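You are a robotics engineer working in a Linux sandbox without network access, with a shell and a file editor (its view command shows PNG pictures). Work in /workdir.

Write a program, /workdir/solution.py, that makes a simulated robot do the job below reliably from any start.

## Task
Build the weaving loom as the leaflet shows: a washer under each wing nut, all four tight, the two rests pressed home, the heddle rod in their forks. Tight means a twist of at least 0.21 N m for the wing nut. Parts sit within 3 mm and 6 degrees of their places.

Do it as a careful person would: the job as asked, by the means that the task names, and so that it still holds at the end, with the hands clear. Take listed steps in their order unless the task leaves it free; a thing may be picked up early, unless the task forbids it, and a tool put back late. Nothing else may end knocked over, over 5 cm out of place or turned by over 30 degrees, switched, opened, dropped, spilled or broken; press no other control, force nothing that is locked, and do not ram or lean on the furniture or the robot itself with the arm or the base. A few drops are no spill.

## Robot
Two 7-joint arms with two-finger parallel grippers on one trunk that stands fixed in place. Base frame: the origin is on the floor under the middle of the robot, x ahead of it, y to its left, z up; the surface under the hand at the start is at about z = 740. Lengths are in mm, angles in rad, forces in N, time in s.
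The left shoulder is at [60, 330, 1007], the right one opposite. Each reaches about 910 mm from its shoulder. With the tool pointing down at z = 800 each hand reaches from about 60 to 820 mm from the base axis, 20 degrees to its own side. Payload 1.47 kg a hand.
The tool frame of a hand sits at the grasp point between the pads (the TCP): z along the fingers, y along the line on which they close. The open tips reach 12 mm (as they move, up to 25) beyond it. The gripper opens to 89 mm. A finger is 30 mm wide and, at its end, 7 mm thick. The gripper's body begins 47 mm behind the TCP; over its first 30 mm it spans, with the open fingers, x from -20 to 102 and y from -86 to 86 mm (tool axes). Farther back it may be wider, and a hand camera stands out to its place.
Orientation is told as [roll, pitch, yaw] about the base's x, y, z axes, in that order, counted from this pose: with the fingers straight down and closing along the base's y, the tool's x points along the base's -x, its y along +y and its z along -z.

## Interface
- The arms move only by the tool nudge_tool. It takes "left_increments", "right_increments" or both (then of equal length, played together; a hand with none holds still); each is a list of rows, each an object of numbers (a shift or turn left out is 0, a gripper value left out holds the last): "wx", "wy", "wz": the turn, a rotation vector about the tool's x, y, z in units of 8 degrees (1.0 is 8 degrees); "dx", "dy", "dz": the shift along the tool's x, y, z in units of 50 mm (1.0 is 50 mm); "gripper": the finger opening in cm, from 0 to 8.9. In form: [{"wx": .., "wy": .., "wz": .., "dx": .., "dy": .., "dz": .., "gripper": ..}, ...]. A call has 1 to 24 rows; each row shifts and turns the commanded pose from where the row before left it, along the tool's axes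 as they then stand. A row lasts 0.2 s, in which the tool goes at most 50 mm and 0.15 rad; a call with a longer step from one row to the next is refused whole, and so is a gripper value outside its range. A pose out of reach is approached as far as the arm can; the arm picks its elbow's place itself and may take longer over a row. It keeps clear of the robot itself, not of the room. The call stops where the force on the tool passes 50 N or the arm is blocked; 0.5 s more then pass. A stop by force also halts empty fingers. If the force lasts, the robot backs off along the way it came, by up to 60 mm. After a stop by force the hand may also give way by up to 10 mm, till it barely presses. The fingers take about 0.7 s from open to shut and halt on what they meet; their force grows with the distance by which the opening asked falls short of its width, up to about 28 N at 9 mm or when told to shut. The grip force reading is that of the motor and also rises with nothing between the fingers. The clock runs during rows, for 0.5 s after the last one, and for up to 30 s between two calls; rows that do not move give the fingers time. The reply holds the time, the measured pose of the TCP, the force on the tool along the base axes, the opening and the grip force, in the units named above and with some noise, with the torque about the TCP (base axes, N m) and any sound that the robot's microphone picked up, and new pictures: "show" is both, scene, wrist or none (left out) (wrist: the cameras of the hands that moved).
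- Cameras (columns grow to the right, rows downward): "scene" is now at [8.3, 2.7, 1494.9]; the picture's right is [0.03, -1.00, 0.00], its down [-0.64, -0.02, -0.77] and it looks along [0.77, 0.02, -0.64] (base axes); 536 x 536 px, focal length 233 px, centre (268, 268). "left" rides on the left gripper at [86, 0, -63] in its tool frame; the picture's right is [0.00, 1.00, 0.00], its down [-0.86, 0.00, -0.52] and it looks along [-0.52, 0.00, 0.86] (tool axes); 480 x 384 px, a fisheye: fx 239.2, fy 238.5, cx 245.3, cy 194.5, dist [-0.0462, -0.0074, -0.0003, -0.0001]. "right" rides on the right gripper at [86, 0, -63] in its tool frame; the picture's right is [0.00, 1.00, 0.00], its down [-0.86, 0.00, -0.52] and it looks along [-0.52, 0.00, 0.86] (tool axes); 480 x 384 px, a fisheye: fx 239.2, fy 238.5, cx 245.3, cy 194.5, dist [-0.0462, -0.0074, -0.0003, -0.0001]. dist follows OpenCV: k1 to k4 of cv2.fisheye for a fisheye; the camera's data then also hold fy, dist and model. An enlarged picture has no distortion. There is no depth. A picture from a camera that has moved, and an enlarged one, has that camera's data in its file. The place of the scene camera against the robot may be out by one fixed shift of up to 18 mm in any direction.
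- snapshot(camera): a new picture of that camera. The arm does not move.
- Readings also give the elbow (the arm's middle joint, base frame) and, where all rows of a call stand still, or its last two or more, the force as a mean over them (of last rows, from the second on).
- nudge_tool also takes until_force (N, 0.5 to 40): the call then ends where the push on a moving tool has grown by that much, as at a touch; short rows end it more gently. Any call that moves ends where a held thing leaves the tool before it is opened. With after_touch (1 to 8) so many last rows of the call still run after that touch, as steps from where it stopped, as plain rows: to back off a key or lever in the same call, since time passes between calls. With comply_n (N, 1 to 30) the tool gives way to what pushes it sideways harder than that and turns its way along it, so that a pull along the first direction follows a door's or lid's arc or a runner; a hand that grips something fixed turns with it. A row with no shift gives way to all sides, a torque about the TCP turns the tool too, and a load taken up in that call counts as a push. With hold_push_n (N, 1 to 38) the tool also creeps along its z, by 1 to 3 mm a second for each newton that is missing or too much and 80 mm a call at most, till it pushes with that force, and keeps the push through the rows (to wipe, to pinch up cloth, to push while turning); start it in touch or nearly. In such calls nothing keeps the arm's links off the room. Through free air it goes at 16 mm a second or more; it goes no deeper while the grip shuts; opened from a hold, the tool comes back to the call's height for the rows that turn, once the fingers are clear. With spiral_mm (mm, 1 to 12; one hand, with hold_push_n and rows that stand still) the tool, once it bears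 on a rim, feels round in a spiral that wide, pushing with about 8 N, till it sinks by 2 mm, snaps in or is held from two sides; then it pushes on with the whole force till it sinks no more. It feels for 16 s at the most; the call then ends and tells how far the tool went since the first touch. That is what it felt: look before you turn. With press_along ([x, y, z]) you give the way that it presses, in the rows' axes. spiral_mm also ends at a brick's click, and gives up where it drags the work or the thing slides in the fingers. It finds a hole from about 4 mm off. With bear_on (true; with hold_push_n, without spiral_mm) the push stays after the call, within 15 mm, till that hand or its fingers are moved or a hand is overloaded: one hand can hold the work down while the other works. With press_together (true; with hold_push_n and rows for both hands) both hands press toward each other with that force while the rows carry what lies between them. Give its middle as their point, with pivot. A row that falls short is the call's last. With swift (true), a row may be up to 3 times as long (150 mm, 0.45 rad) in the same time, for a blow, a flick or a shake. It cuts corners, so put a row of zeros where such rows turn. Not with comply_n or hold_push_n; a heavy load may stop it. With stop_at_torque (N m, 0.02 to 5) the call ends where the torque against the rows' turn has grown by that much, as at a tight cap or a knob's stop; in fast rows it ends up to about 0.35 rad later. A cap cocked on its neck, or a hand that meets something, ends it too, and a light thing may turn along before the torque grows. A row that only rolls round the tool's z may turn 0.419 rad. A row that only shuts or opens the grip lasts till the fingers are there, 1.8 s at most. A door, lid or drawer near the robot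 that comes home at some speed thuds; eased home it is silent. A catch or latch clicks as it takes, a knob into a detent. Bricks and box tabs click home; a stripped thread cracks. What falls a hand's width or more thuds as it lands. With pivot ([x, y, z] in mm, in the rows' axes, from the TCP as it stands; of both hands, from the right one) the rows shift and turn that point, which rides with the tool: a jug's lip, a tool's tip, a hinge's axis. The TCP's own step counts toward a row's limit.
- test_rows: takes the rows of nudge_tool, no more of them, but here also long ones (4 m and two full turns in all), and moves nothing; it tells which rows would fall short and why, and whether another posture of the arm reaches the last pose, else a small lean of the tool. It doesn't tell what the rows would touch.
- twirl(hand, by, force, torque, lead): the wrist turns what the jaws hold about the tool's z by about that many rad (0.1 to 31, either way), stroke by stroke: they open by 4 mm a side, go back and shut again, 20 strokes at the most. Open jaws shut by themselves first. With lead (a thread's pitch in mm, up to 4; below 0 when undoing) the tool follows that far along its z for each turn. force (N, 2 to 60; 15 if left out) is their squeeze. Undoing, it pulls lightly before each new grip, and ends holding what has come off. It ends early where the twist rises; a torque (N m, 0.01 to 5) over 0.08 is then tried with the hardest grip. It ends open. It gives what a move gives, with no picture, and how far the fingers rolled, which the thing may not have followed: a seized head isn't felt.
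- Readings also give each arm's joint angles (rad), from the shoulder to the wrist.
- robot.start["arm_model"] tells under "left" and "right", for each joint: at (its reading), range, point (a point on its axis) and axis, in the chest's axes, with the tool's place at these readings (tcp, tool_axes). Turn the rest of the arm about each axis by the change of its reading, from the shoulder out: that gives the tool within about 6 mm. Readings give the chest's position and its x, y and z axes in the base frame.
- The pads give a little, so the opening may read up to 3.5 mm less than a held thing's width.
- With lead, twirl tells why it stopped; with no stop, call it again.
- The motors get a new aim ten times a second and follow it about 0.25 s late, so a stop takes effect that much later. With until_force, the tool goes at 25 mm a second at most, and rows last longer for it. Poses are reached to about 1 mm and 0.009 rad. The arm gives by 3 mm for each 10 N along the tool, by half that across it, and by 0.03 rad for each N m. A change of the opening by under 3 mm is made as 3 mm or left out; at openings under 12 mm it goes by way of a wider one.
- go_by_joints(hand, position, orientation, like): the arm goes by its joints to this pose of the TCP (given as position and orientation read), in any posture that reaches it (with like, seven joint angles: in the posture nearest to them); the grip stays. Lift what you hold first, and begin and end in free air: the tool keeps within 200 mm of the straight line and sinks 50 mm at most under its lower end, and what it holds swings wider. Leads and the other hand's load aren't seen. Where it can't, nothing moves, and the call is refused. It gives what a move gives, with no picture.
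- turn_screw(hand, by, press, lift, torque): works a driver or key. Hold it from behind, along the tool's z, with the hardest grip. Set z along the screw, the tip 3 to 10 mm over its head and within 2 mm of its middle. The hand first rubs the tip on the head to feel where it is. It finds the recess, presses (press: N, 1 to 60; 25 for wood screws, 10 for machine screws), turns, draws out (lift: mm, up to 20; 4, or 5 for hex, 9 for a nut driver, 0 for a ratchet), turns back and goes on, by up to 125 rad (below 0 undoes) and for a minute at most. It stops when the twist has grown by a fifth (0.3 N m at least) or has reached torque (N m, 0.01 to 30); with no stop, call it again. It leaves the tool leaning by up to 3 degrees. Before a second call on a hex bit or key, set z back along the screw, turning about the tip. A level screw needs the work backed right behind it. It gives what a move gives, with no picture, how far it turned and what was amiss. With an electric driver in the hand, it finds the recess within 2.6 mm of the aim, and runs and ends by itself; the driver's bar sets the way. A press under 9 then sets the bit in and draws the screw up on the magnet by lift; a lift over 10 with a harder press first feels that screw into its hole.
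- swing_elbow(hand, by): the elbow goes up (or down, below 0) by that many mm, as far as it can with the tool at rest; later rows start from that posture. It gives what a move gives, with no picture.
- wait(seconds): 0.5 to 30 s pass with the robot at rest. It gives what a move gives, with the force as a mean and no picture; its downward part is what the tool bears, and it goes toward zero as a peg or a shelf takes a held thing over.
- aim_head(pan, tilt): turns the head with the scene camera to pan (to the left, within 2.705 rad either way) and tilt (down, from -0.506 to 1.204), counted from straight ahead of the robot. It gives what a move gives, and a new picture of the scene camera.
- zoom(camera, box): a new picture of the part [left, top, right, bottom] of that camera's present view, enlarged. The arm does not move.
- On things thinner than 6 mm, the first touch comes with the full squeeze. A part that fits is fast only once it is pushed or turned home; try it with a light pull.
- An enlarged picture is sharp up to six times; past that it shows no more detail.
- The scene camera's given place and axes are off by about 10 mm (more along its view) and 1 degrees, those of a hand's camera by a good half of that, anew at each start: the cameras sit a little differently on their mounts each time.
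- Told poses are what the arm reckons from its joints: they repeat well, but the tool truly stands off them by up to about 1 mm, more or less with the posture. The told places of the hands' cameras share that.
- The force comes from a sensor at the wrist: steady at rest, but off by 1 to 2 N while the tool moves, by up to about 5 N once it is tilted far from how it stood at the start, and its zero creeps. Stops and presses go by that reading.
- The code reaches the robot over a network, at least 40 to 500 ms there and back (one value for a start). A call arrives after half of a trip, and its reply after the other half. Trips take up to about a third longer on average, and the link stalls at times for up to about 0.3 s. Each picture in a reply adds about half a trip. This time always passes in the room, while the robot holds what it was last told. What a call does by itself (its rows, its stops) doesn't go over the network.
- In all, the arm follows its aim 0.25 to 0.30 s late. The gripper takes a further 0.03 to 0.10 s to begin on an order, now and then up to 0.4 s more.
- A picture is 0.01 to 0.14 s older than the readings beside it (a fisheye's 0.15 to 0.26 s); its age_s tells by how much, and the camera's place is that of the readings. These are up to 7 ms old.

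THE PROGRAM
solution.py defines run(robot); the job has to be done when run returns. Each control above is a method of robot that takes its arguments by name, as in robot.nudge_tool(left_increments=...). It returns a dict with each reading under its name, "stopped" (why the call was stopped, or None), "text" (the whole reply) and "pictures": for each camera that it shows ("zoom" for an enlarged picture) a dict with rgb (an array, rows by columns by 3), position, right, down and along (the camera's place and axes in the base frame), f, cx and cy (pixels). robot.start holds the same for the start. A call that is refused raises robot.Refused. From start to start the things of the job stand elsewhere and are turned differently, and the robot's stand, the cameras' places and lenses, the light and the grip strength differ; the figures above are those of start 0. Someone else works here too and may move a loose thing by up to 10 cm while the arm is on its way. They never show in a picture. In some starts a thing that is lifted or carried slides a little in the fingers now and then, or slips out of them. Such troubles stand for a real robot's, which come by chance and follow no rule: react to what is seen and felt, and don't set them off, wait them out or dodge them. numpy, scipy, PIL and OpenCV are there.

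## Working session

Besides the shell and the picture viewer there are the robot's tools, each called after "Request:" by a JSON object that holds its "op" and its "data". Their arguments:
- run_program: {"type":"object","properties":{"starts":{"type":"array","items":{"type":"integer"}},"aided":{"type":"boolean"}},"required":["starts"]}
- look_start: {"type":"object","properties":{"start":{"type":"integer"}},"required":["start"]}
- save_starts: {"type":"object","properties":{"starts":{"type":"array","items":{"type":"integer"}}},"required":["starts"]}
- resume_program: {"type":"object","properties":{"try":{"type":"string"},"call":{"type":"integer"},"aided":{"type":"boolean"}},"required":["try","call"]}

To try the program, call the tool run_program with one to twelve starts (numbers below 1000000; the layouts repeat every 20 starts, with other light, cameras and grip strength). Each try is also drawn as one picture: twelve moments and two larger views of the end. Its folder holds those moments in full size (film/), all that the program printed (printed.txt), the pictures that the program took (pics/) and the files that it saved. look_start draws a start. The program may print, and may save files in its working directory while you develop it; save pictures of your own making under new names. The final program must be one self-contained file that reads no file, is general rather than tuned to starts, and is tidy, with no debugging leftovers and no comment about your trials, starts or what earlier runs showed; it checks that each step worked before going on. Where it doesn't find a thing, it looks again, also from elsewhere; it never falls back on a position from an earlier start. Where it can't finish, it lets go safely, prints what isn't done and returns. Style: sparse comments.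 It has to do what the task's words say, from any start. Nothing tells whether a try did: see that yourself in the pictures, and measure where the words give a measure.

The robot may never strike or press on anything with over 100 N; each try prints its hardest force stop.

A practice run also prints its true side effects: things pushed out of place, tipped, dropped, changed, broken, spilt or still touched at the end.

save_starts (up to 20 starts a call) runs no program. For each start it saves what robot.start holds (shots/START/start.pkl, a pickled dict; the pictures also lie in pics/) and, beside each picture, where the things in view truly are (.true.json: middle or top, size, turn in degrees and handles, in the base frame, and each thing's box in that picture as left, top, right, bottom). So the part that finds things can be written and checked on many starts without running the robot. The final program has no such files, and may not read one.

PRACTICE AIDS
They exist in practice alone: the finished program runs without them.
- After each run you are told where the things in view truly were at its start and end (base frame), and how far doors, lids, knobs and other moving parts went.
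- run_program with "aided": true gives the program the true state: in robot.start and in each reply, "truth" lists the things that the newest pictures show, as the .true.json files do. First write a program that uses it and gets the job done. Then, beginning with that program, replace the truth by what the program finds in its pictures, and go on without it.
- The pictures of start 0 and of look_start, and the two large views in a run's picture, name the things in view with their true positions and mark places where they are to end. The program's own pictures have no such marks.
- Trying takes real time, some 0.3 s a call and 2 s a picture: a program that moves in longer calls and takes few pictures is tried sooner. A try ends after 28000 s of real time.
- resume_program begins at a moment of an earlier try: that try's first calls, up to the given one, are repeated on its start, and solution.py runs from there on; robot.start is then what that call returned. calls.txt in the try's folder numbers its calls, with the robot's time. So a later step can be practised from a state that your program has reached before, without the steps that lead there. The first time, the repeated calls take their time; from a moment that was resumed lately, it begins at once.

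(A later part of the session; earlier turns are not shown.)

```bash
cd /workdir && cat work.py
```

```text
from plan import *


def righted(thing):
    """Its pose once it has rocked onto its foot."""
    rim = frame(p=thing.points[thing.points[:, 2].argmin()])
    rock = turn(unit(np.cross(thing.T[:3, 2], UP)) * np.arccos(min(thing.T[2, 2], 1)))
    return rim @ frame(rock) @ inv(rim) @ thing.T


class Worker:
    """Finds, takes and puts down things with either hand."""

    def __init__(self, robot):
        self.robot, self.state = robot, dict(robot.start)
        self.hands = [Hand(robot, self.state, name) for name in ('left', 'right')]
        self.busy = list(self.hands)
        self.bench = self.planner = self.carry = None
        self.surveys, self.strictness = 0, 1.0

    def park(self, hand):
        hand.travel(frame(pointing(0, 0.1), [380, 520 * hand.side, 980]), self.bench.wall if self.bench else np.inf)

    def go(self, hand, goal, **how):
        for other in self.busy:
            if other is not hand:
                self.park(other)
        self.busy = [hand]
        hand.travel(goal, self.bench.wall, **how)

    def prepare(self):
        try:
            self.bench = Bench([View(picture) for picture in self.state['pictures'].values()])
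        except Trouble:
            views = []
            for hand in self.hands:
                hand.travel(frame(pointing(0, 0.2), [480, 280 * hand.side, 1080]))
                views.append(hand.view(self.robot.snapshot(camera=hand.name)['pictures'][hand.name]))
            self.bench = Bench(views)
        self.planner = Planner(self.bench, self.hands)
        for hand in self.hands:
            hand.study_fingers()
        self.busy, views = [], []
        for hand in self.hands:
            middle = apply(self.bench.board, [-70, 330 * hand.side, 0])
            self.go(hand, hand.above(hand.eye_pose(middle, 2.2 * hand.side, 200), 0), opening=89)
            side = [hand.look(middle + [x, 0, 0], 130) for x in (-40, 160)]
            tiles = self.overview(hand, 0)
            board = refine(side + tiles, BOARD, self.bench.board, [20, 20, 0, 0, 0, 3], 25, step=12)[0]
            hand.fix, self.bench.holders.T, _ = hand.fit_mount(hand.fix, 5, [side, tiles], board)
            hand.cast = self.bench.cast(tiles)
            for view in tiles:
                view.T, view.cast = view.told @ hand.fix, hand.cast
            views += tiles
        self.take_stock(views)

    def overview(self, hand, variant):
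        """Enlarged pictures of the hand's half of the table; each variant is taken from another place."""
        x, y, yaw = ((-130, 250, 0), (-180, 150, 0.7), (-150, 330, -0.7))[variant % 3]
        place = apply(self.bench.board, [x, y * hand.side, 310])
        self.go(hand, hand.above(frame(pointing(yaw * hand.side, 0.2), place), 0), opening=89)
        return [hand.look(apply(self.bench.board, [x, y * hand.side, 0]), 125) for x in (-290, -70, 110) for y in (110, 330, 520)]

    def survey(self):
        self.surveys += 1
        self.take_stock([view for hand in self.hands for view in self.overview(hand, self.surveys)])

    def take_stock(self, views):
        bench = self.bench
        bench.things = [t for t in bench.things if t.built]
        for kind in (rail, beam, rod, nut, rest, washer):
            bench.search(views, kind, kind.count - len(bench.all(kind)), bench.board[:2, 3] - [420, 560], (600, 1110))

    def pictures_of(self, hand, thing):
        if thing.kind.radius < 60:
            return [hand.look(thing.points, 9)]
        along = thing.kind.points[:, 0]
        return [hand.look(thing.points[s * along > 20], 8) for s in (1, -1)]

    def inspect(self, hand, thing):
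        """Measures where a loose thing lies from where the hand is."""
        bench, views = self.bench, self.pictures_of(hand, thing)
        if thing.kind in LYING:
            found, sure = bench.best_pose(views, thing.kind, thing.middle, [thing], guesses=[thing.T])
            T, good = found.T, sure > (0.25 if same_turn(found.T[:3, :3], thing.T[:3, :3], 0.15) else 0.4) * self.strictness
        else:
            T, met = bench.close_pose(views, thing)
            good = met > 0.55 * self.strictness
        if not good:
            raise Lost(f'a {thing.kind.name} is not where it was')
        thing.T, thing.studied = T, True

    def stand_over(self, point, height):
        """Brings a hand's camera so high over the point, and gives that hand."""
        stands = [(min(hand.arm.slack(T), 60) + 20 * (hand in self.busy) - 18 * abs(yaw), hand, hand.above(T, 0))
                  for hand, yaw in product(self.hands, both(0.7, 1.4, 2.1)) for T in [hand.eye_pose(point + 25 * rz(yaw) @ X, yaw, height)]]
        for _, hand, stand in sorted(stands, key=lambda s: -s[0]):
            if hand.arm.posture(stand) is not None:
                break
        self.go(hand, stand, opening=89)
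        return hand

    def study(self, thing):
        """Looks closely, from two sides, at a small thing and those of its kind next to it."""
        bench, kind = self.bench, thing.kind
        group = [t for t in bench.all(kind, built=False) if not t.studied and np.linalg.norm(t.middle - thing.middle) < 2 * kind.radius]
        points = np.vstack([t.points for t in group])
        hand = self.stand_over(points.mean(0), 160)
        views = [hand.look(points, 0.6 * kind.radius)]
        aside = max((hand.aim @ frame(p=70 * s * Y) for s in (1, -1)), key=hand.arm.slack)
        hand.insist(hand.move(hand.above(aside, 0), pause=2))
        views.append(hand.look(points, 0.6 * kind.radius))
        bench.things = [t for t in bench.things if t not in group]
        found = bench.search(views, kind, len(group), points.min(0)[:2] - 15, np.ptp(points, axis=0)[:2] + 30)
        for t in found:
            guesses = [old.T for old in (t, *group) if np.linalg.norm(old.middle - t.middle) < kind.radius]
            better, sure = bench.best_pose(views, kind, t.middle, [t], guesses=guesses)
            t.T, t.studied = better.T, sure > 0.25 * self.strictness
        if sum(t.studied for t in found) < len(group):
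            raise Lost(f'a {kind.name} is not where it was')

    def regard(self, hand):
        """Measures how the load sits in the hand."""
        thing, views = hand.load, self.pictures_of(hand, hand.load)
        thing.T = views[0].tool @ hand.grasp
        T, met = self.bench.held_pose(views, thing, hand.opening < 5)
        if met < 0.55 * self.strictness:
            raise Lost(f'the {thing.kind.name} is not to be seen in the hand')
        thing.T, hand.grasp = T, inv(views[0].tool) @ T

    def lower(self, hand, goal, beyond=0.0, force=3.5):
        """Goes down to the pose, slowly at last, and stops at a touch; tells how far above the pose it ends."""
        end = shifted(hand.aim, goal[:3, 3] - hand.pose[:3, 3])
        slow = lifted(end, min(4, hand.aim[2, 3] - end[2, 3]))
        hand.follow(hand.way(hand.aim, slow, 10) + hand.way(slow, lifted(end, -beyond), 1), until_force=force)
        return hand.pose[2, 3] - goal[2, 3]

    def ease_in(self, hand, goal, short, force):
        """Lowers the load to the pose, feeling around where it bears on a rim; tells whether it ends less than so short."""
        axes, centre = heading(hand.aim[:3, 0]), apply(goal, hand.grasp[:3, 3])
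        ways = [np.r_[s * axes[:, k], 0, 0, 0] for k in (0, 1) for s in (1, -1, 0)]
        ways += [np.r_[0, 0, 0, 0, 0, 2 * s] for s in (1, -1, 0) if hand.load.kind is rest]
        for width in (0, 1.5, 2.5):
            if width:
                pressed = frame(p=-centre) @ lifted(hand.aim, -1.0)
                poses = [nudged(frame(p=centre), width * way) @ pressed for way in ways]
                hand.move(*(T for T in poses for _ in range(2)), until_force=15)
            if self.lower(hand, goal, 0.5, force) < short:
                return True
        return False

    def caught(self, hand):
        """Lifts the load a little; where the frame comes up with it, sets it down again and tells so."""
        start = hand.pose
        hand.move(lifted(hand.aim, 8), step=2, pause=6)
        if hand.borne[2] > -0.6:
            return False
        self.lower(hand, start, 1.0)
        return True

    def snagged(self, hand):
        """Whether the load hangs on what is built."""
        near = self.bench.near(hand.load.middle, 30, [self.bench.holders])
        return hand.load.kind in LYING and any(t.built for t in near) and self.caught(hand)

    def line_up(self, hand, goal, height, within=0.35, **how):
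        """Goes to that height straight above the pose, exactly; with a load it stops at a touch."""
        over = lifted(goal, height)
        hand.insist(hand.move(over, pause=1, **(dict(step=10, until_force=6) if hand.load else how)))
        hand.settle(over, within, hand.load.kind.radius if hand.load else 30)

    def rise(self, hand, height):
        goal = hand.above(hand.aim, height)
        for _ in range(4):
            first = lifted(hand.aim, min(10, height))
            stopped = hand.follow(hand.way(hand.aim, first, 4) + hand.way(first, goal, 20), pause=2)
            if not stopped:
                break
        hand.insist(stopped)

    def approach(self, carry):
        """Looks at the thing from above its grip; gives the same carry for where it truly lies, if there is one."""
        hand, thing = carry.hand, carry.thing
        self.go(hand, hand.above(carry.tool, 70 if thing.kind.radius > 60 else 42), opening=carry.opening)
        self.inspect(hand, thing)
        exact = self.planner.carries(thing, thing.T, either_way(carry.goal), [carry.grip], [hand], carry.cost + 3)
        if exact and angle_of(exact.tool[:3, :3].T @ carry.tool[:3, :3]) < 0.4 and np.linalg.norm((exact.tool - carry.tool)[:3, 3]) < 60:
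            return exact
        self.planner.failed.append((hand, carry.tool))
        return None

    def clasp(self, carry):
        """Goes down around the thing and grips it; tells whether that worked."""
        hand, grip = carry.hand, carry.grip
        self.line_up(hand, carry.tool, 35, openings={0: carry.opening})
        tips = apply(carry.tool, grip.lows)
        grounded = (tips[:, 2] - self.bench.ground(tips, 1.5)).min() < 0.8
        for other in self.bench.near(carry.thing.middle, carry.thing.kind.radius + 5):
            other.studied &= other.gap(carry.thing.points).min() > 4
        height = self.lower(hand, carry.tool, 2.0 * grounded)
        if height < 2.5:
            if grounded and height < 0.5:
                hand.shift(1.5 * UP, pause=1)
            if grip is OVER_EDGE:
                hand.shift(4.5 * unit((carry.thing.middle - hand.pose[:3, 3]) * [1, 1, 0]), step=0.7, until_force=3)
            hand.grip(max(grip.width - 9, 0))
            if max(grip.width - 4, 1.5) < hand.opening < grip.width + 2:
                self.carry = carry
                hand.load, hand.grasp = carry.thing, inv(hand.pose) @ carry.tool @ carry.grasp
                hand.grasp[1, 3] = carry.grasp[1, 3]
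                return True
            hand.grip(carry.opening)
        self.planner.failed.append((hand, carry.tool))
        self.rise(hand, 45)
        return False

    def take(self, carry):
        """Lifts the thing; gives the carry as it turned out, or None if the grip failed."""
        carry = self.approach(carry)
        if not (carry and self.clasp(carry)):
            return None
        if self.snagged(carry.hand):
            self.let_go(carry.hand, carry.opening)
            raise Lost(f'a {carry.thing.kind.name} is fast on the frame')
        self.rise(carry.hand, 45)
        self.regard(carry.hand)
        return carry

    def let_go(self, hand, opening, height=50):
        hand.load = None
        hand.grip(opening)
        self.rise(hand, height)

    def put(self, carry, within=0.8):
        """Sets the load down at the carry's goal and sees how it lies."""
        hand, thing = carry.hand, carry.thing
        planned = carry.goal @ inv(carry.grasp)
        self.go(hand, hand.above(planned, 35))
        self.regard(hand)
        tool = carry.goal @ inv(hand.grasp)
        if thing.kind in LYING:
            held, within = planned @ hand.grasp, 3
            tool = shifted(planned, (self.planner.laid(thing.kind, held[:3, :3], apply(carry.goal, thing.kind.middle)) - held)[:3, 3])
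        self.line_up(hand, tool, 10, within)
        beyond = 0.7 if thing.kind is nut else 2.0
        if self.lower(hand, tool, beyond) > 6 and self.lower(hand, tool, beyond, 7) > (9 if thing.kind in LYING else 6):
            raise Trouble(f'something is in the way of the {thing.kind.name}')
        self.let_go(hand, carry.release)
        if thing.kind is nut and thing.T[2, 2] > 0.6:
            thing.T = righted(thing)
        try:
            self.inspect(hand, thing)
        except Lost:
            if thing.kind not in LYING:
                raise
            thing.studied = False

    def put_back(self, hand):
        """Sets the load down where it was taken, or failing that where it is."""
        try:
            if self.snagged(hand):
                self.let_go(hand, self.carry.opening)
            elif hand.pose[2, 3] > self.carry.tool[2, 3] + 3:
                self.go(hand, hand.above(self.carry.tool, 45))
                hand.insist(hand.move(lifted(self.carry.tool, 30)))
        except Trouble as trouble:
            print(trouble)
        if hand.load:
            P = hand.load.points
            self.lower(hand, lifted(hand.pose, -(P[:, 2] - self.bench.ground(P)).min()), 2.0)
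            self.let_go(hand, self.carry.opening)

    def put_aside(self, thing):
        self.put(self.fetch(thing.kind, self.planner.resting_goals(thing), suits=lambda t: t is thing))

    def make_room(self, things):
        """Moves one of the things, none of which can be gripped as needed, into the open, or moves what hems them in."""
        planner = self.planner
        carry = things[0].kind is nut and planner.cheapest(things, lambda thing: planner.level_goals(), [NUT_ENDS], 8)
        for distance in (45, 90):
            stroke = None if carry or distance < 90 else planner.push(things)
            for kind in LYING:
                if not carry and not (stroke and stroke[0] < -2.5):
                    near = self.loose(kind, lambda t: t not in things and min(t.gap(thing.middle)[0] for thing in things) < distance)
                    carry = planner.cheapest(near, planner.resting_goals, GRIPS[kind])
        if carry:
            carry = self.take(carry)
            return carry and self.put(carry)
        if stroke is None:
            raise Trouble(f'there is no way to take a {things[0].kind.name}')
        self.push(*stroke[1:])

    def edge_out(self, thing):
        """Pushes a washer that lies flat toward an edge, over which its rim can be pinched."""
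        hand = self.stand_over(thing.middle, 140)
        self.inspect(hand, thing)
        view = hand.look(thing.middle, 45).behind(self.bench.near(thing.middle, 120, [self.bench.holders]))
        self.bench.holders.T = refine([view], BOARD, self.bench.board, [1, 1, 0, 0, 0, 0], 2)[0]
        self.bench.set_down(thing, view, 4)
        stroke = self.planner.push([thing])
        if stroke is None:
            raise Trouble('a washer lies flat and cannot be brought to an edge')
        thing.T = frame(heading(stroke[4]), thing.T[:3, 3])
        if stroke[5] > 0.7:
            self.push(*stroke[1:])

    def push(self, thing, hand, touch, d, length):
        start = shifted(touch, -5 * d)
        self.go(hand, hand.above(start, 45), opening=0)
        self.line_up(hand, start, 40, 0.6)
        self.planner.failed.append((hand, start))
        if self.lower(hand, start, 2.5 * (thing.kind is washer), 2.5) < 2:
            hand.shift((length - (hand.pose - touch)[:3, 3] @ d) * d, step=4, until_force=10)
            thing.T = shifted(thing.T, max((hand.pose - touch)[:3, 3] @ d, 0) * d)
            hand.shift(-4 * d)
        self.rise(hand, 45)
        for other in self.bench.near(thing.middle, 50):
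            other.studied = False

    def loose(self, kind, suits=lambda thing: True):
        """The loose things of a kind; those that may lie in any way have been looked at closely."""
        while kind in LYING and any(not t.studied for t in self.bench.all(kind, built=False)):
            self.study(next(t for t in self.bench.all(kind, built=False) if not t.studied))
        return [t for t in self.bench.all(kind, built=False) if suits(t)]

    def fetch(self, kind, goals, grips=None, suits=lambda thing: True):
        """Ends with a thing of the kind in a hand, in a grip that suits one of the (cost, pose) goals."""
        for _ in range(10):
            things = self.loose(kind, suits)
            if not things:
                raise Lost(f'a {kind.name} is missing')
            carry, final = self.planner.first_carry(things, goals, grips or GRIPS[kind])
            if carry is None:
                self.edge_out(things[0]) if kind is washer else self.make_room(things)
                continue
            carry = self.take(carry)
            if carry and final:
                return carry
            if carry:
                self.put(carry)
        raise Trouble(f'a {kind.name} could not be taken')
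```

```bash
cd /workdir && sed -n 1,330p job.py
```

```text
from work import *

BEAM_TOP = RAIL_H + BEAM_H
CORNERS = np.array([(s * HOLE_X, t * STUD_X, STUD_TOP) for s in (1, -1) for t in (1, -1)])
PLACES = [(kind, slot) for kind in (rail, beam, washer, nut, rest, rod) for slot in range(kind.count)]
AROUND_NUT, PINCH_Z = 42, 11 + tip_depth(2.5)
SNUG, TIGHT, TWIST_PER_RAD, HOLD_DOWN = 0.11, 0.35, 0.5, 26


def any_way(place):
    return [(0.0, frame(rz(a), place)) for a in np.arange(12) * np.pi / 6]


def upright(thing):
    return thing.T[2, 2] > 0.98


class Frame(Worker):
    """Keeps track of what is built. The site has the rails along its y; slots count from far to near and from left to right."""

    site = checked = None

    def mounted(self, kind, slot):
        return next((t for t in self.bench.all(kind, built=True) if t.slot == slot), None)

    def built(self):
        return [t for t in self.bench.things[1:] if t.built]

    def tight_nuts(self):
        return [t for t in self.bench.all(nut) if t.fast]

    @property
    def stage(self):
        return len(self.built()), len(self.tight_nuts())

    def mount(self, thing, slot):
        thing.built, thing.slot = True, slot
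        thing.offset = inv(self.place(thing.kind, slot)) @ thing.T

    def stud_tops(self):
        return np.array([top for side in (0, 1) for top in
                         sorted(apply(self.mounted(rail, side).T, [(s * STUD_X, 0, STUD_TOP) for s in (1, -1)]), key=lambda p: -p[1])])

    def place(self, kind, slot):
        """Where a part belongs, as the rails lie now."""
        if kind is rail:
            return self.site @ frame(p=(HOLE_X, -HOLE_X)[slot] * X) @ QUARTER
        if kind is rest:
            return self.mounted(rail, slot).T @ frame(p=RAIL_H * UP)
        tops = self.stud_tops()
        if kind in (washer, nut):
            return frame(p=tops[slot] + (BEAM_TOP + WASHER_H * (kind is nut) - STUD_TOP) * UP)
        a, b = tops[[slot, slot + 2]] if kind is beam else (tops[:2].mean(0), tops[2:].mean(0))
        return frame(heading(a - b), (a + b) / 2 + (RAIL_H + 28 * (kind is rod) - STUD_TOP) * UP)

    def follow_rails(self, poses):
        """Puts the rails at these poses, and the site and all that is built on them to suit."""
        for side, T in enumerate(poses):
            self.mounted(rail, side).T = T
        tops = self.stud_tops()
        self.site = frame(heading(tops[0] - tops[1]), np.r_[tops[:2, :2].mean(0), BOARD_Z]) @ inv(QUARTER) @ frame(p=-HOLE_X * X)
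        for t in self.built():
            t.T = t.T if t.kind is rail else self.place(t.kind, t.slot) @ t.offset

    def framed(self):
        return len(self.bench.all(beam, built=True)) == 2

    def layout(self):
        """The middle and the yaw of the two rails, and how far the near one lies to the left of the far one."""
        far, near = (self.mounted(rail, side).T for side in (0, 1))
        yaw = np.mean([wrap(yaw_of(T) - np.pi / 2, np.pi) for T in (far, near)])
        return np.r_[(far + near)[:2, 3] / 2, yaw, (near - far)[:3, 3] @ rz(yaw) @ Y]

    def lay_out(self, x, y, yaw, shear):
        poses = [frame(rz(yaw), [x, y, BOARD_Z]) @ frame(p=[s * HOLE_X, -s * shear / 2, 0]) @ QUARTER for s in (1, -1)]
        self.follow_rails([nearer_way(T, self.mounted(rail, side).T) for side, T in enumerate(poses)])

    def locate(self, views):
        """Finds the frame by its colours, wherever it was pushed."""
        best, rng, layers = self.layout(), np.random.default_rng(0), []
        corner, across = best[:2] - 320, np.linspace(-1, 1, 4)
        on_rails = [(s * HOLE_X + 15 * u, v) for s in (1, -1) for u in across for v in np.linspace(-95, 95, 11)]
        on_beams = [(u, (STUD_X, -STUD_X)[t.slot] + 14 * v) for t in self.bench.all(beam, built=True)
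                    for u in np.linspace(-109, 109, 11) for v in across]
        for kind, points, z in ((rail, on_rails, 0), (rail, on_rails, RAIL_H), (beam, on_beams, RAIL_H), (beam, on_beams, BEAM_TOP)):
            P = grid(*(np.arange(c, c + 640, 2.0) for c in corner), BOARD_Z + z)
            layers.append((top_view(views, P, lambda view, Q: evidence(view, kind, Q, [])), *np.transpose(points)))

        def scores(trials):
            x, y, yaw, shear = trials.T[..., None]
            found = []
            for level, u, v in layers:
                at = x + 1j * y + np.exp(1j * yaw) * (u + 1j * (v - shear * u / (2 * HOLE_X)))
                found.append(sample(level, (np.stack([at.imag, at.real], -1) - corner[::-1]) / 2))
            return np.hstack(found).mean(1)

        for width in (60, 60, 60, 25, 25, 10, 10, 4, 4, 1.5):
            trials = np.vstack([best, best + rng.normal(size=(1500, 4)) * [width, width, width / 250, min(width, 5)]])
            best = trials[scores(trials).argmax()]
        if scores(best[None])[0] < 0.25:
            raise Lost('the frame is not in sight')
        self.lay_out(*best)

    def refit(self, views, point, reach=4.0, around=45):
        """Moves the rails to suit these views of what lies around the point, the last view most closely."""
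        if self.framed():
            self.lay_out(*self.layout())
        rails = [self.mounted(rail, side).T for side in (0, 1)]
        rails = [frame(rz(yaw_of(T)), np.r_[T[:2, 3], BOARD_Z]) for T in rails]
        centre, axes = frame(p=point), self.site[:3, :3]
        shares = [(T[:3, 3] - point) @ axes[:, 0] / (2 * HOLE_X) for T in rails]
        near = self.bench.near(point, around + 45)
        parts = [t for t in near if t in self.built() and t.kind is not nut and t.gap(point)[0] < around]
        sights = [[v.behind([t for t in near if t is not own]) for v in views] for own in parts]
        askew = [(v.tool - views[-1].tool)[:3, 1] for v in views]

        def move(x):
            whole = nudged(centre, np.r_[x[:3], 0, 0, x[3]]) @ inv(centre)
            self.follow_rails([whole @ nudged(T, share * np.r_[axes[:, :2] @ x[4:6], 0, 0, x[6]]) for T, share in zip(rails, shares)])

        def place(x):
            move(x)
            play = {beam: np.r_[x[8:10], 0], washer: np.r_[x[10:12], 0]}
            return [(v, t.kind.shape, shifted(t.T, play.get(t.kind, 0) + x[7] * by))
                    for t, sight in zip(parts, sights) for v, by in zip(sight, askew)]

        loose = 0.4 if self.framed() else reach
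        best, most = np.zeros(12), 0.35 * self.strictness
        for wide, tinted in ((reach, 0.6), (reach, 0), (3 * reach, 0.6)):
            x, met = fit(place, [wide, wide, 1.2, 0.4 * wide, loose, wide, loose, 0.7, 0.6, 0.6, 0.3, 0.3], wide, rounds=8, tinted=tinted)
            best, most = (x, met) if met > most + 0.05 else (best, most)
            if most > 0.7:
                break
        move(best)
        if not best.any():
            raise Lost('the frame is not where it was')

    def gauge(self, views, kind, slot):
        """The pose of a part at that place in these views, or None if they show none."""
        known, home = self.mounted(kind, slot), self.place(kind, slot)
        if kind is nut:
            starts, spread, reach = [lifted(home, h) @ frame(rz(k * np.pi / 6)) for h in (1.5, 6) for k in range(6)], [0.3, 0.3, 3, 0, 0, 20], 3
        elif kind is rest:
            starts, spread, reach = [lifted(home, h) for h in (0, 4, 8)], [0.5, 0.5, 3, 1, 1, 1], 2
        else:
            starts, spread, reach = [known.T if kind is rail else home], [0.7, 0.7, 0.5, 0, 0, 0.3], 1.5
        T, met = max((self.bench.fit(views, Thing(kind, T), spread, reach, [known], rounds=8, tinted=0) for T in starts), key=lambda f: f[1])
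        if kind is nut:
            met = 1.3 * np.sqrt(met * max(agreement(view, Thing(nut, T), []) for view in views))
        return T if met > 0.35 else None

    def covered(self, thing):
        under_nut = thing.kind is washer and self.mounted(nut, thing.slot)
        return under_nut or any(t.middle[2] > thing.middle[2] + 1 and t.gap(thing.points).min() < 2 for t in self.built())

    def audit(self):
        """Looks straight down on the rails: measures them and sees what is on them; gives the parts that are gone."""
        tops = self.stud_tops()
        spots = [tops[0], tops[:2].mean(0), tops[1], tops[3], tops[2:].mean(0), tops[2]]
        spots = spots if len(self.built()) >= PLACES.index((rest, 0)) else [spots[k] for k in (0, 2, 3, 5)]
        stands = {hand: [hand.eye_pose(spot, (0, 0.5, -0.5)[self.surveys % 3], 135) for spot in spots] for hand in self.hands}
        hand = max(self.hands, key=lambda h: min(h.arm.slack(T) for T in stands[h]))
        self.go(hand, hand.above(stands[hand][0], 0), opening=89)
        views = []
        for spot, stand in zip(spots, stands[hand]):
            hand.insist(hand.move(hand.above(stand, 0), pause=2))
            views.append(hand.look(spot - 20 * UP, 42))
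        self.refit(views, self.site[:3, 3], 4, 200)
        gone = [t for t in self.built() if not t.fast and not self.covered(t) and self.gauge(views, t.kind, t.slot) is None]
        self.bench.things = [t for t in self.bench.things if t not in gone]
        for kind, slot in PLACES[2:]:
            if not self.mounted(kind, slot) and all(self.mounted(*place) for place in PLACES[:PLACES.index((kind, 0))]):
                T = self.gauge(views, kind, slot)
                if T is not None:
                    self.bench.things.append(Thing(kind, T))
                    self.mount(self.bench.things[-1], slot)
        self.checked = self.stage
        return gone

    def check(self):
        for thing in self.audit():
            raise Lost(f'a {thing.kind.name} is not in its place')

    def take_stock(self, views):
        self.checked = None
        self.bench.things = [t for t in self.bench.things if t.built]
        if self.bench.all(beam):
            self.locate(views)
            self.refit(views, self.site[:3, 3], 4, 200)
        else:
            for thing in self.built():
                thing.T, met = self.bench.fit(views, thing, [4, 4, 0.3, 0.1, 0.1, 2], 4)
                thing.built = met > 0.5
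        if len(self.bench.all(rail, built=True)) == 2:
            self.audit()
        super().take_stock(views)


class Loom(Frame):
    """The steps of the job."""

    def begin(self):
        def cost(site):
            x, y = (site[:3, 3] - self.bench.board[:3, 3])[:2]
            blocking = sum(self.in_the_way(t, site) for t in self.bench.things[1:])
            return 0.4 * max(20 - self.slack_at(apply(site, CORNERS)), 0) + blocking + abs(x + 55) / 50 + abs(y - 30) / 200

        self.prepare()
        sites = (self.bench.board @ frame(p=[x, y, 0]) for x in (-68, -62, -55) for y in range(-20, 150, 10))
        self.site = self.first_site = min(sites, key=cost)
        self.slides = Counter()

    def slack_at(self, tops):
        tools = frames(pointing(0), tops + 35 * UP)
        return np.max([hand.arm.slack(tools) for hand in self.hands], 0).min()

    def in_the_way(self, thing, site):
        return (not thing.built and thing.kind is not rail
                and (np.abs(apply(inv(site), thing.points)[:, :2]) < [HOLE_X + 24, 146]).all(1).any())

    def lay_rail(self):
        """Lays a rail, or first clears one thing out of its way."""
        for kind in {t.kind for t in self.bench.things if self.in_the_way(t, self.site)}:
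            self.loose(kind)
        blocking = [t for t in self.bench.things if self.in_the_way(t, self.site)]
        slots = [side for side in (0, 1) if not self.mounted(rail, side)]
        if blocking:
            return self.put_aside(blocking[0])
        if len(self.loose(rail)) < len(slots):
            raise Lost('a rail is missing')
        options = []
        for thing, side in product(self.loose(rail), slots):
            place = Thing(rail, self.place(rail, side))
            if all(place.gap(t.points).min() > 5 for t in self.bench.all(rail) if t is not thing):
                carry = self.planner.carries(thing, thing.T, either_way(place.T), GRIPS[rail])
                options.append((carry.cost if carry else 99, thing, side))
        if not options:
            return self.put_aside(min(self.loose(rail), key=lambda t: t.middle[0]))
        _, thing, side = min(options, key=lambda o: o[0])
        self.put(self.fetch(rail, either_way(self.place(rail, side)), suits=lambda t: t is thing), 0.35)
        self.mount(thing, side)
        self.site = nearer_way(thing.T, self.place(rail, side)) @ inv(self.place(rail, side)) @ self.site
        self.checked = None

    def askew(self):
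        """Whether the near rail lies off its place beside the far one."""
        count, tight = self.stage
        if self.framed():
            share = abs(self.shear()) / (3.5 if count < 9 else {0: 1.6, 1: 2.4}.get(tight, 2.8))
        else:
            share = max(abs(self.shear()) / 3.5, np.abs((apply(inv(self.site), self.stud_tops()) - CORNERS)[2:, 0]).max() / 1.5)
        return share > 1 + self.slides[count] / 8

    def out_of_reach(self):
        count, tight = self.stage
        return self.framed() and tight < 4 and self.slack_at(self.stud_tops()) < 3 - self.slides[count]

    def shear(self):
        """How far the near rail has to move along its length."""
        return (self.place(rail, 1) - self.mounted(rail, 1).T)[:3, 3] @ self.site[:3, 1]

    def square(self):
        if self.tight_nuts() and not self.out_of_reach():
            self.loosen_nuts()
            self.check()
        self.slide_rail()

    def slide_rail(self):
        """Slides the near rail until the frame is square, or with the whole frame until that is within reach."""
        far, thing = (self.mounted(rail, side) for side in (0, 1))
        change = nearer_way(self.place(rail, 1), thing.T) @ inv(thing.T)
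        if self.out_of_reach():
            change = self.first_site @ inv(self.site)
        elif self.framed():
            play = 1.5 * np.sign(self.shear()) * bool(self.bench.all(nut, built=True))
            change = frame(p=(self.shear() + play) * self.site[:3, 1])
        self.checked = None
        self.slides[self.stage[0]] += 1
        carry = self.planner.carries(thing, thing.T, [(0, thing.T)], GRIPS[rail])
        carry = carry and self.approach(carry)
        if carry and self.clasp(carry):
            hand, start = carry.hand, thing.T
            self.regard(hand)
            tool = change @ carry.tool @ carry.grasp @ inv(hand.grasp)
            tool = frame(rz(yaw_of(tool @ inv(hand.pose))) @ hand.pose[:3, :3], np.r_[tool[:2, 3], hand.pose[2, 3]])
            hand.insist(hand.move(tool, step=1 + np.linalg.norm(tool - hand.pose) / 20, pause=1))
            hand.settle(tool, 0.3, STUD_X)
            self.let_go(hand, carry.release)
            if self.framed():
                moved = thing.T @ inv(start)
                across = self.site[:3, 0] * ((thing.T - start)[:3, 3] @ self.site[:3, 0])
                drawn = moved @ far.T if self.tight_nuts() else frame(moved[:3, :3] @ far.T[:3, :3], far.T[:3, 3] + across)
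                self.follow_rails([drawn, thing.T])

    def sight_stud(self, hand, corner, last):
        """Measures a stud from two sides, turning the wrist in between and at last to that angle, and then the load."""
        top, views = self.stud_tops()[corner], []
        for angle in (last - 1.45 * np.sign(last), last):
            hand.insist(hand.follow(hand.wound(angle), pause=2))
            views.append(hand.look(top - 10 * UP, 24))
        self.refit(views, top)
        self.regard(hand)
        return views

    def set_in(self, thing, slot):
        """Looks whether a part that was let go is in its place, and counts it as built if so."""
        hand, thing.T = self.busy[0], nearer_way(self.place(thing.kind, slot), thing.T)
        self.mount(thing, slot)
        if self.gauge(self.pictures_of(hand, thing), thing.kind, slot) is None:
            thing.built = False
            raise Lost(f'a {thing.kind.name} is not in its place')

    def lay_beam(self, end):
        carry = self.fetch(beam, either_way(self.place(beam, end)))
        hand, entry = carry.hand, STUD_TOP - RAIL_H

        def tool():
            return nearer_way(self.place(beam, end), carry.goal) @ inv(hand.grasp)

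        for _ in range(3):
            self.go(hand, hand.above(shifted(tool(), (-90, 90)[end] * self.site[:3, 1]), entry + 60))
            self.regard(hand)
            tops = self.stud_tops()[[end, end + 2]]
            self.refit([hand.look(top - 10 * UP, 30) for top in tops], tops.mean(0), 3, HOLE_X)
            hand.insist(hand.move(lifted(tool(), entry + 22)))
            self.line_up(hand, tool(), entry + 3, 0.3)
            if self.ease_in(hand, lifted(tool(), entry - 7), 2, 4) and self.lower(hand, tool(), 1.0, force=7) < 6:
                self.let_go(hand, carry.release, 70)
                return self.set_in(carry.thing, end)
            self.rise(hand, entry + 20)
```

```bash
cd /workdir && sed -n 330,610p job.py; cat prog.py; cat t_room.py
```

```text
            self.rise(hand, entry + 20)
        raise Trouble('a beam does not go onto its studs')

    def put_washer(self, corner):
        carry = self.fetch(washer, any_way(self.stud_tops()[corner] - 6 * UP))
        hand, thing = carry.hand, carry.thing
        for _ in range(3):
            self.go(hand, hand.above(carry.goal @ inv(hand.grasp), 35))
            self.sight_stud(hand, corner, hand.winding)
            tool = frame(rz(yaw_of(thing.T)), self.stud_tops()[corner]) @ inv(hand.grasp)
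            depth = min(apply(tool, np.vstack(finger_parts(hand.opening)))[:, 2].min() - BOARD_Z - BEAM_TOP - 1, 7)
            if depth < 3.3:
                raise Trouble('a washer has slid in the fingers')
            self.line_up(hand, tool, 3, 0.3)
            if self.ease_in(hand, lifted(tool, -depth), max(depth - 4, 1.2), 4.5):
                self.let_go(hand, carry.release, 30)
                return self.set_in(thing, corner)
            self.rise(hand, 25)
        raise Trouble('a washer does not go onto its stud')

    def start_nut(self, corner):
        """Sets a wing nut on the stud and screws it on, or first stands one on its foot."""
        goals = any_way(self.stud_tops()[corner])
        if not self.planner.cheapest(self.loose(nut, upright), lambda thing: goals, [NUT_WINGS]):
            return self.put(self.fetch(nut, self.planner.upright_goals()))
        carry = self.fetch(nut, goals, [NUT_WINGS], upright)
        hand, thing = carry.hand, carry.thing
        for _ in range(3):
            self.go(hand, hand.above(carry.goal @ inv(carry.grasp), 30))
            if self.gauge(self.sight_stud(hand, corner, 1.8)[1:], washer, corner) is None:
                raise Lost('a washer is not in its place')
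            if np.linalg.norm(hand.grasp[:2, 3]) > 4.5 or not upright(thing):
                raise Trouble('a wing nut has slid in the fingers')
            tool = shifted(hand.aim, self.stud_tops()[corner] - apply(hand.aim, hand.grasp[:3, 3]))
            self.line_up(hand, tool, 2.5, 0.3)
            if self.ease_in(hand, lifted(tool, -5), 3, 3) or self.caught(hand):
                hand.load = None
                self.mount(thing, corner)
                return self.screw_on(corner, hand)
            self.rise(hand, 25)
        raise Trouble('a wing nut does not go onto its stud')

    def pinch_nut(self, corner, winding=1.8):
        """Takes a nut on its stud by the wings, with the wrist wound to about that angle."""
        thing = self.mounted(nut, corner)
        tool = frame(pointing(0), self.place(nut, corner)[:3, 3] + PINCH_Z * UP)
        hand = max(self.hands, key=lambda h: min(h.arm.slack(tool), 40) + 20 * (h in self.busy))
        self.go(hand, hand.above(tool, 35), opening=AROUND_NUT)
        views = []
        for angle in (winding - 1.5, winding):
            hand.insist(hand.follow(hand.wound(angle), pause=2))
            views.append(hand.look(thing.middle, 26))
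        self.refit(views, thing.middle, 3)
        T = self.gauge(views, nut, corner)
        if T is None:
            raise Lost('a wing nut is not to be seen on its stud')
        thing.T = frame(rz(yaw_of(T)), np.r_[self.stud_tops()[corner][:2], T[2, 3]])
        hand.insist(hand.follow(hand.rolled(-wrap(yaw_of(T) - yaw_of(hand.aim) + 0.6, np.pi) + 0.6), pause=1))
        tool = frame(hand.aim[:3, :3], thing.T[:3, 3] + PINCH_Z * UP)
        self.line_up(hand, tool, 20)
        if self.lower(hand, tool) > 2:
            raise Trouble('the hand does not get around a wing nut')
        hand.in_air = hand.felt
        hand.grip(0)
        return hand

    def grip_anew(self, hand, place):
        """Lets go of the wings, goes back by half a turn if the wrist has room for that, and pinches them again.

        Tells how much higher than at that place it had to grip to stay clear of the hub.
        """
        hand.aim = hand.pose
        back = frame(rz(yaw_of(hand.pose)) @ np.diag([1, -1, -1]), place)
        poses = [back @ frame(rz(-np.pi * k / 8)) for k in range(1 + 8 * (hand.winding < -0.3))]
        hand.insist(hand.follow([hand.aim] + poses, pause=2, openings={0: AROUND_NUT}))
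        hand.in_air = hand.felt
        for raised in (0, 2, 4):
            hand.follow([shifted(hand.aim, place + raised * UP - hand.pose[:3, 3])], pause=2, openings={2: 0})
            if 1.5 < hand.opening < 4:
                return raised
            hand.grip(AROUND_NUT)
        raise Lost('the wings of a nut are not between the fingers')

    def screw_on(self, corner, hand=None):
        """Runs a nut down by half turns and tightens it; the first nut is left loose until the frame has been checked."""
        first, hand = hand and not self.tight_nuts(), hand or self.pinch_nut(corner)
        thing, seat = self.mounted(nut, corner), self.place(nut, corner)[:3, 3]
        gap = min(thing.T[2, 3] - seat[2], 5.5)
        for _ in range(26):
            thing.fast = thing.snug and hand.wring(HOLD_DOWN, self.tightening(hand)) >= TIGHT
            if thing.fast:
                break
            start, axis = hand.winding, apply(inv(hand.pose), thing.T[:3, 3]) * [1, 1, 0]
            aside = np.linalg.norm(axis) > 1.8
            stroke = hand.rolled(min(start + 2.8, np.pi), 0.135 if gap < 1.4 or aside else 0.41, axis * aside)
            thing.snug = bool(hand.follow(stroke, hold_push_n=4, stop_at_torque=SNUG))
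            gap = max(gap - (start - hand.winding) / 6, 0)
            thing.T = frame(rz(yaw_of(hand.pose)), seat + gap * UP)
            self.mount(thing, corner)
            if thing.snug and first and gap < 1.4:
                hand.follow(hand.rolled(-0.4, 0.2))
                break
            gap += self.grip_anew(hand, seat + (gap + PINCH_Z) * UP) / 2
        else:
            raise Trouble('a wing nut does not get tight')
        thing.T = frame(rz(yaw_of(hand.pose)), seat)
        self.mount(thing, corner)
        self.let_go(hand, AROUND_NUT, 30)

    def tightening(self, hand):
        """The steps by which the pinched nut is turned on until it is tight, or is found to be loose still."""
        start, twist = hand.winding, 0.0
        while twist < TIGHT and hand.winding > -2.5 and start - hand.winding < (0.9 if twist < 0.1 else 1.8):
            yield np.clip((TIGHT + 0.04 - twist) / TWIST_PER_RAD, 0.1, 0.4) if twist else 0.2
            twist = hand.borne[3]

    def loosen_nuts(self):
        self.checked = None
        for thing in self.tight_nuts():
            hand = self.pinch_nut(thing.slot, 0.3)
            thing.fast, thing.snug = False, True
            hand.wring(HOLD_DOWN, (-0.3, -0.7))
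            self.let_go(hand, AROUND_NUT, 30)

    def put_rest(self, side):
        carry = self.fetch(rest, either_way(lifted(self.place(rest, side), 3)))
        hand, thing, snaps = carry.hand, carry.thing, carry.hand.snaps

        def tool():
            return nearer_way(self.place(rest, side), carry.goal) @ inv(hand.grasp)

        for _ in range(3):
            self.go(hand, hand.above(tool(), 55))
            middle = self.place(rest, side)[:3, 3]
            self.refit([hand.look(middle, 35)], middle, 3)
            self.regard(hand)
            self.line_up(hand, tool(), 14.5)
            if hand.snaps > snaps or self.ease_in(hand, lifted(tool(), 8), 1.5, 6) or hand.snaps > snaps or self.caught(hand):
                if hand.snaps == snaps:
                    self.lower(hand, tool(), force=15)
                thing.T, thing.fast = tool() @ hand.grasp, hand.snaps > snaps
                self.mount(thing, side)
                return self.let_go(hand, carry.release)
            self.rise(hand, 25)
        raise Trouble('a rest does not go into its holes')

    def press_rest(self, side):
        """Presses on the fork, harder and harder, until the rest snaps home."""
        thing = self.mounted(rest, side)

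        def tool():
            return frame(pointing(yaw_of(self.site)), self.place(rest, side)[:3, 3] + (REST_H + tip_depth(24)) * UP)

        hand = max(self.hands, key=lambda h: min(h.arm.slack(tool()), 40) + 20 * (h in self.busy))
        self.go(hand, hand.above(tool(), 45), opening=24)
        self.find_rest(hand, side)
        self.line_up(hand, tool(), 20)
        snaps = hand.snaps
        self.lower(hand, tool(), 2)
        for force in (12, 20, 28, 38):
            if hand.snaps == snaps:
                hand.follow([hand.aim] * 8, hold_push_n=force)
                hand.aim = hand.pose
        if hand.snaps == snaps:
            hand.shift(-16 * UP, step=0.7, until_force=40)
        self.rise(hand, 45)
        if hand.snaps > snaps or self.find_rest(hand, side) < 2:
            thing.T, thing.fast = nearer_way(self.place(rest, side), thing.T), True
            self.mount(thing, side)

    def find_rest(self, hand, side):
        """Measures a rest on its rail; tells how high it stands over its place."""
        middle = self.mounted(rest, side).middle
        views = [hand.look(middle, 40)]
        self.refit(views, middle, 3)
        T = self.gauge(views, rest, side)
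        if T is None:
            raise Lost('a rest is not in its place')
        return (T - self.place(rest, side))[2, 3]

    def put_rod(self):
        carry = self.fetch(rod, either_way(self.place(rod, 0)))
        hand = carry.hand

        def tool():
            return nearer_way(self.place(rod, 0), carry.goal) @ inv(hand.grasp)

        self.go(hand, hand.above(shifted(tool(), -70 * self.site[:3, 1]), 60))
        self.regard(hand)
        middles = np.array([self.mounted(rest, side).middle for side in (0, 1)])
        self.refit([hand.look(middle, 36) for middle in middles], middles.mean(0), 3, HOLE_X)
        hand.insist(hand.move(lifted(tool(), 40)))
        self.line_up(hand, tool(), 18, 0.4)
        if not self.ease_in(hand, tool(), 2.5, 5):
            raise Trouble('the rod does not go into the forks')
        self.let_go(hand, carry.release, 70)
        self.set_in(carry.thing, 0)

    def undone(self):
        """What is still to do, in order: words, step and its arguments."""
        if self.site is None:
            yield 'find the parts', self.begin
            return
        for side in range(2):
            if not self.mounted(rail, side):
                yield f'lay rail {side + 1}', self.lay_rail
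        count, tight = self.stage
        if len(self.bench.all(rail, built=True)) == 2:
            if self.checked is None or (self.checked != self.stage and (count in (2, 8, 9, 12, len(PLACES)) and tight in (0, 4) or tight == 1)):
                yield 'check the frame', self.check
            elif self.checked == self.stage and (self.askew() or self.out_of_reach()):
                yield 'square the frame', self.square
        for end in range(2):
            if not self.mounted(beam, end):
                yield f'lay beam {end + 1}', self.lay_beam, end
        for corner in (0, 2, 1, 3):
            if not self.mounted(washer, corner):
                yield f'put on washer {corner + 1}', self.put_washer, corner
        for corner in range(4):
            if not self.mounted(nut, corner):
                yield f'screw on wing nut {corner + 1}', self.start_nut, corner
            elif not self.mounted(nut, corner).fast:
                yield f'tighten wing nut {corner + 1}', self.screw_on, corner
        for side in range(2):
            if not self.mounted(rest, side):
                yield f'set in rest {side + 1}', self.put_rest, side
            elif not self.mounted(rest, side).fast:
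                yield f'press home rest {side + 1}', self.press_rest, side
        if not self.mounted(rod, 0):
            yield 'lay the heddle rod in the forks', self.put_rod

    def free_hands(self):
        for hand in self.hands:
            if hand.load and not hand.load.built:
                self.put_back(hand)
            elif hand.opening < 85:
                hand.load = None
                hand.grip(max(hand.opening + 5, AROUND_NUT * (hand.opening < 12)))
            if hand.pose[2, 3] < SWING_Z:
                self.rise(hand, 50)

    def build(self):
        """Does step after step; after a mishap it puts down what it holds and looks at everything anew."""
        tries, mishaps, upset = Counter(), Counter(), False
        while True:
            words, step, *arguments = next(self.undone(), (None, None))
            count = self.site is not None and len(self.built())
            tries[words, upset, count] += 1
            if step is None or tries[words, upset, count] > 12:
                return
            self.strictness = max(1 - 0.1 * mishaps[count], 0.6)
            try:
                if upset:
                    self.free_hands()
                    if self.site is not None:
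                        self.survey()
                else:
                    step(*arguments)
                upset = False
            except MISHAPS as trouble:
                print(trouble)
                mishaps[count] += 1
                upset = True

    def withdraw(self):
        for _ in range(3):
            try:
                self.free_hands()
                for hand in self.busy:
                    self.park(hand)
                return
            except MISHAPS as trouble:
                print(trouble)


def run(robot):
    loom = Loom(robot)
    loom.build()
    loom.withdraw()
    left = [words for words, *_ in loom.undone()]
    print('Not done: ' + ', '.join(left) if left else 'The loom is built.')

def washer_trial(robot, k):
    j = Loom(robot); j.begin(); out = []; rng = np.random.default_rng(k)
    global INSIDE_EDGE
    for n in range(4):
        INSIDE_EDGE = (3.0, 2.4, 3.4, 3.0)[n]
        spots = [apply(j.bench.board, [x, y, 0]) for x in (-140, -100, -50) for y in (-200, -150, -100, -50, 0, 50, 100)]
        spots = [p for p in spots if min(t.gap(p)[0] for t in j.bench.things) > 38]
        p = spots[rng.integers(len(spots))]
        try:
            carry = j.fetch(washer, any_way(p + 6 * UP), suits=lambda t: t.T[2, 3] > BOARD_Z + 5); hand, thing = carry.hand, carry.thing
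            tool = carry.goal @ inv(hand.grasp)
            j.go(hand, hand.above(tool, 35)); j.lower(hand, tool, 1.0); j.let_go(hand, 32, 42)
            thing.T = frame(p=p); say('FLAT', p.round())
            if n == 0 and 'Fake' not in str(robot):
                j.survey(); thing = min(j.bench.all(washer), key=lambda t: t.T[2, 3])
            carry = j.fetch(washer, j.planner.resting_goals(thing), suits=lambda t: t is thing)
            j.put(carry); out.append('ok')
        except Trouble as e:
            print(e); out.append(str(e)); j.free_hands(); j.survey()
    sys.stdout.write(str(out))

def main(robot):
    if START >= 900 or os.environ.get('W'): return washer_trial(robot, max(START, 0) + getattr(D, 'n', 0))
    _run0(robot)
    sys.stdout.write('left: ' + ', '.join(w for w, *_ in D.job.undone())[:200])
import sys; ARG=sys.argv[1]
exec(open('dry.py').read().split("if __name__=='__main__':")[0])
def load(run):
    f=open(run+'/log.pkl','rb'); out=[]
    while True:
        try: d=pickle.load(f)
        except Exception: return out
        if d['tag']=='view': out.append((d['time'],d['world']))
K={k.name:k for k in (rail,beam,rod,washer,nut,rest,holders)}
for s,t in eval(ARG):
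    w=[w for tt,w in load(f'runs/028_start{s}') if tt>=t][0]
    D.n=s%20; rb=Fake(s%20); j=Loom(rb); b=Bench.__new__(Bench); b.things=[Thing(K[k],T,bool(bu)) for k,T,bu in w]; b.holders=b.things[0]
    j.bench=b; j.planner=Planner(b,j.hands); [setattr(h,'aim',h.pose) for h in j.hands]
    for th in b.things:
        if th.kind is nut and th.T[2,2]>0.9: th.built=True
    say('=====',s,t)
    try:
        for _ in b.all(nut,built=False):
            c=j.fetch(nut,j.planner.upright_goals()); j.put(c); b.things.remove(c.thing)
    except Trouble as e: say('FAIL',e)
```

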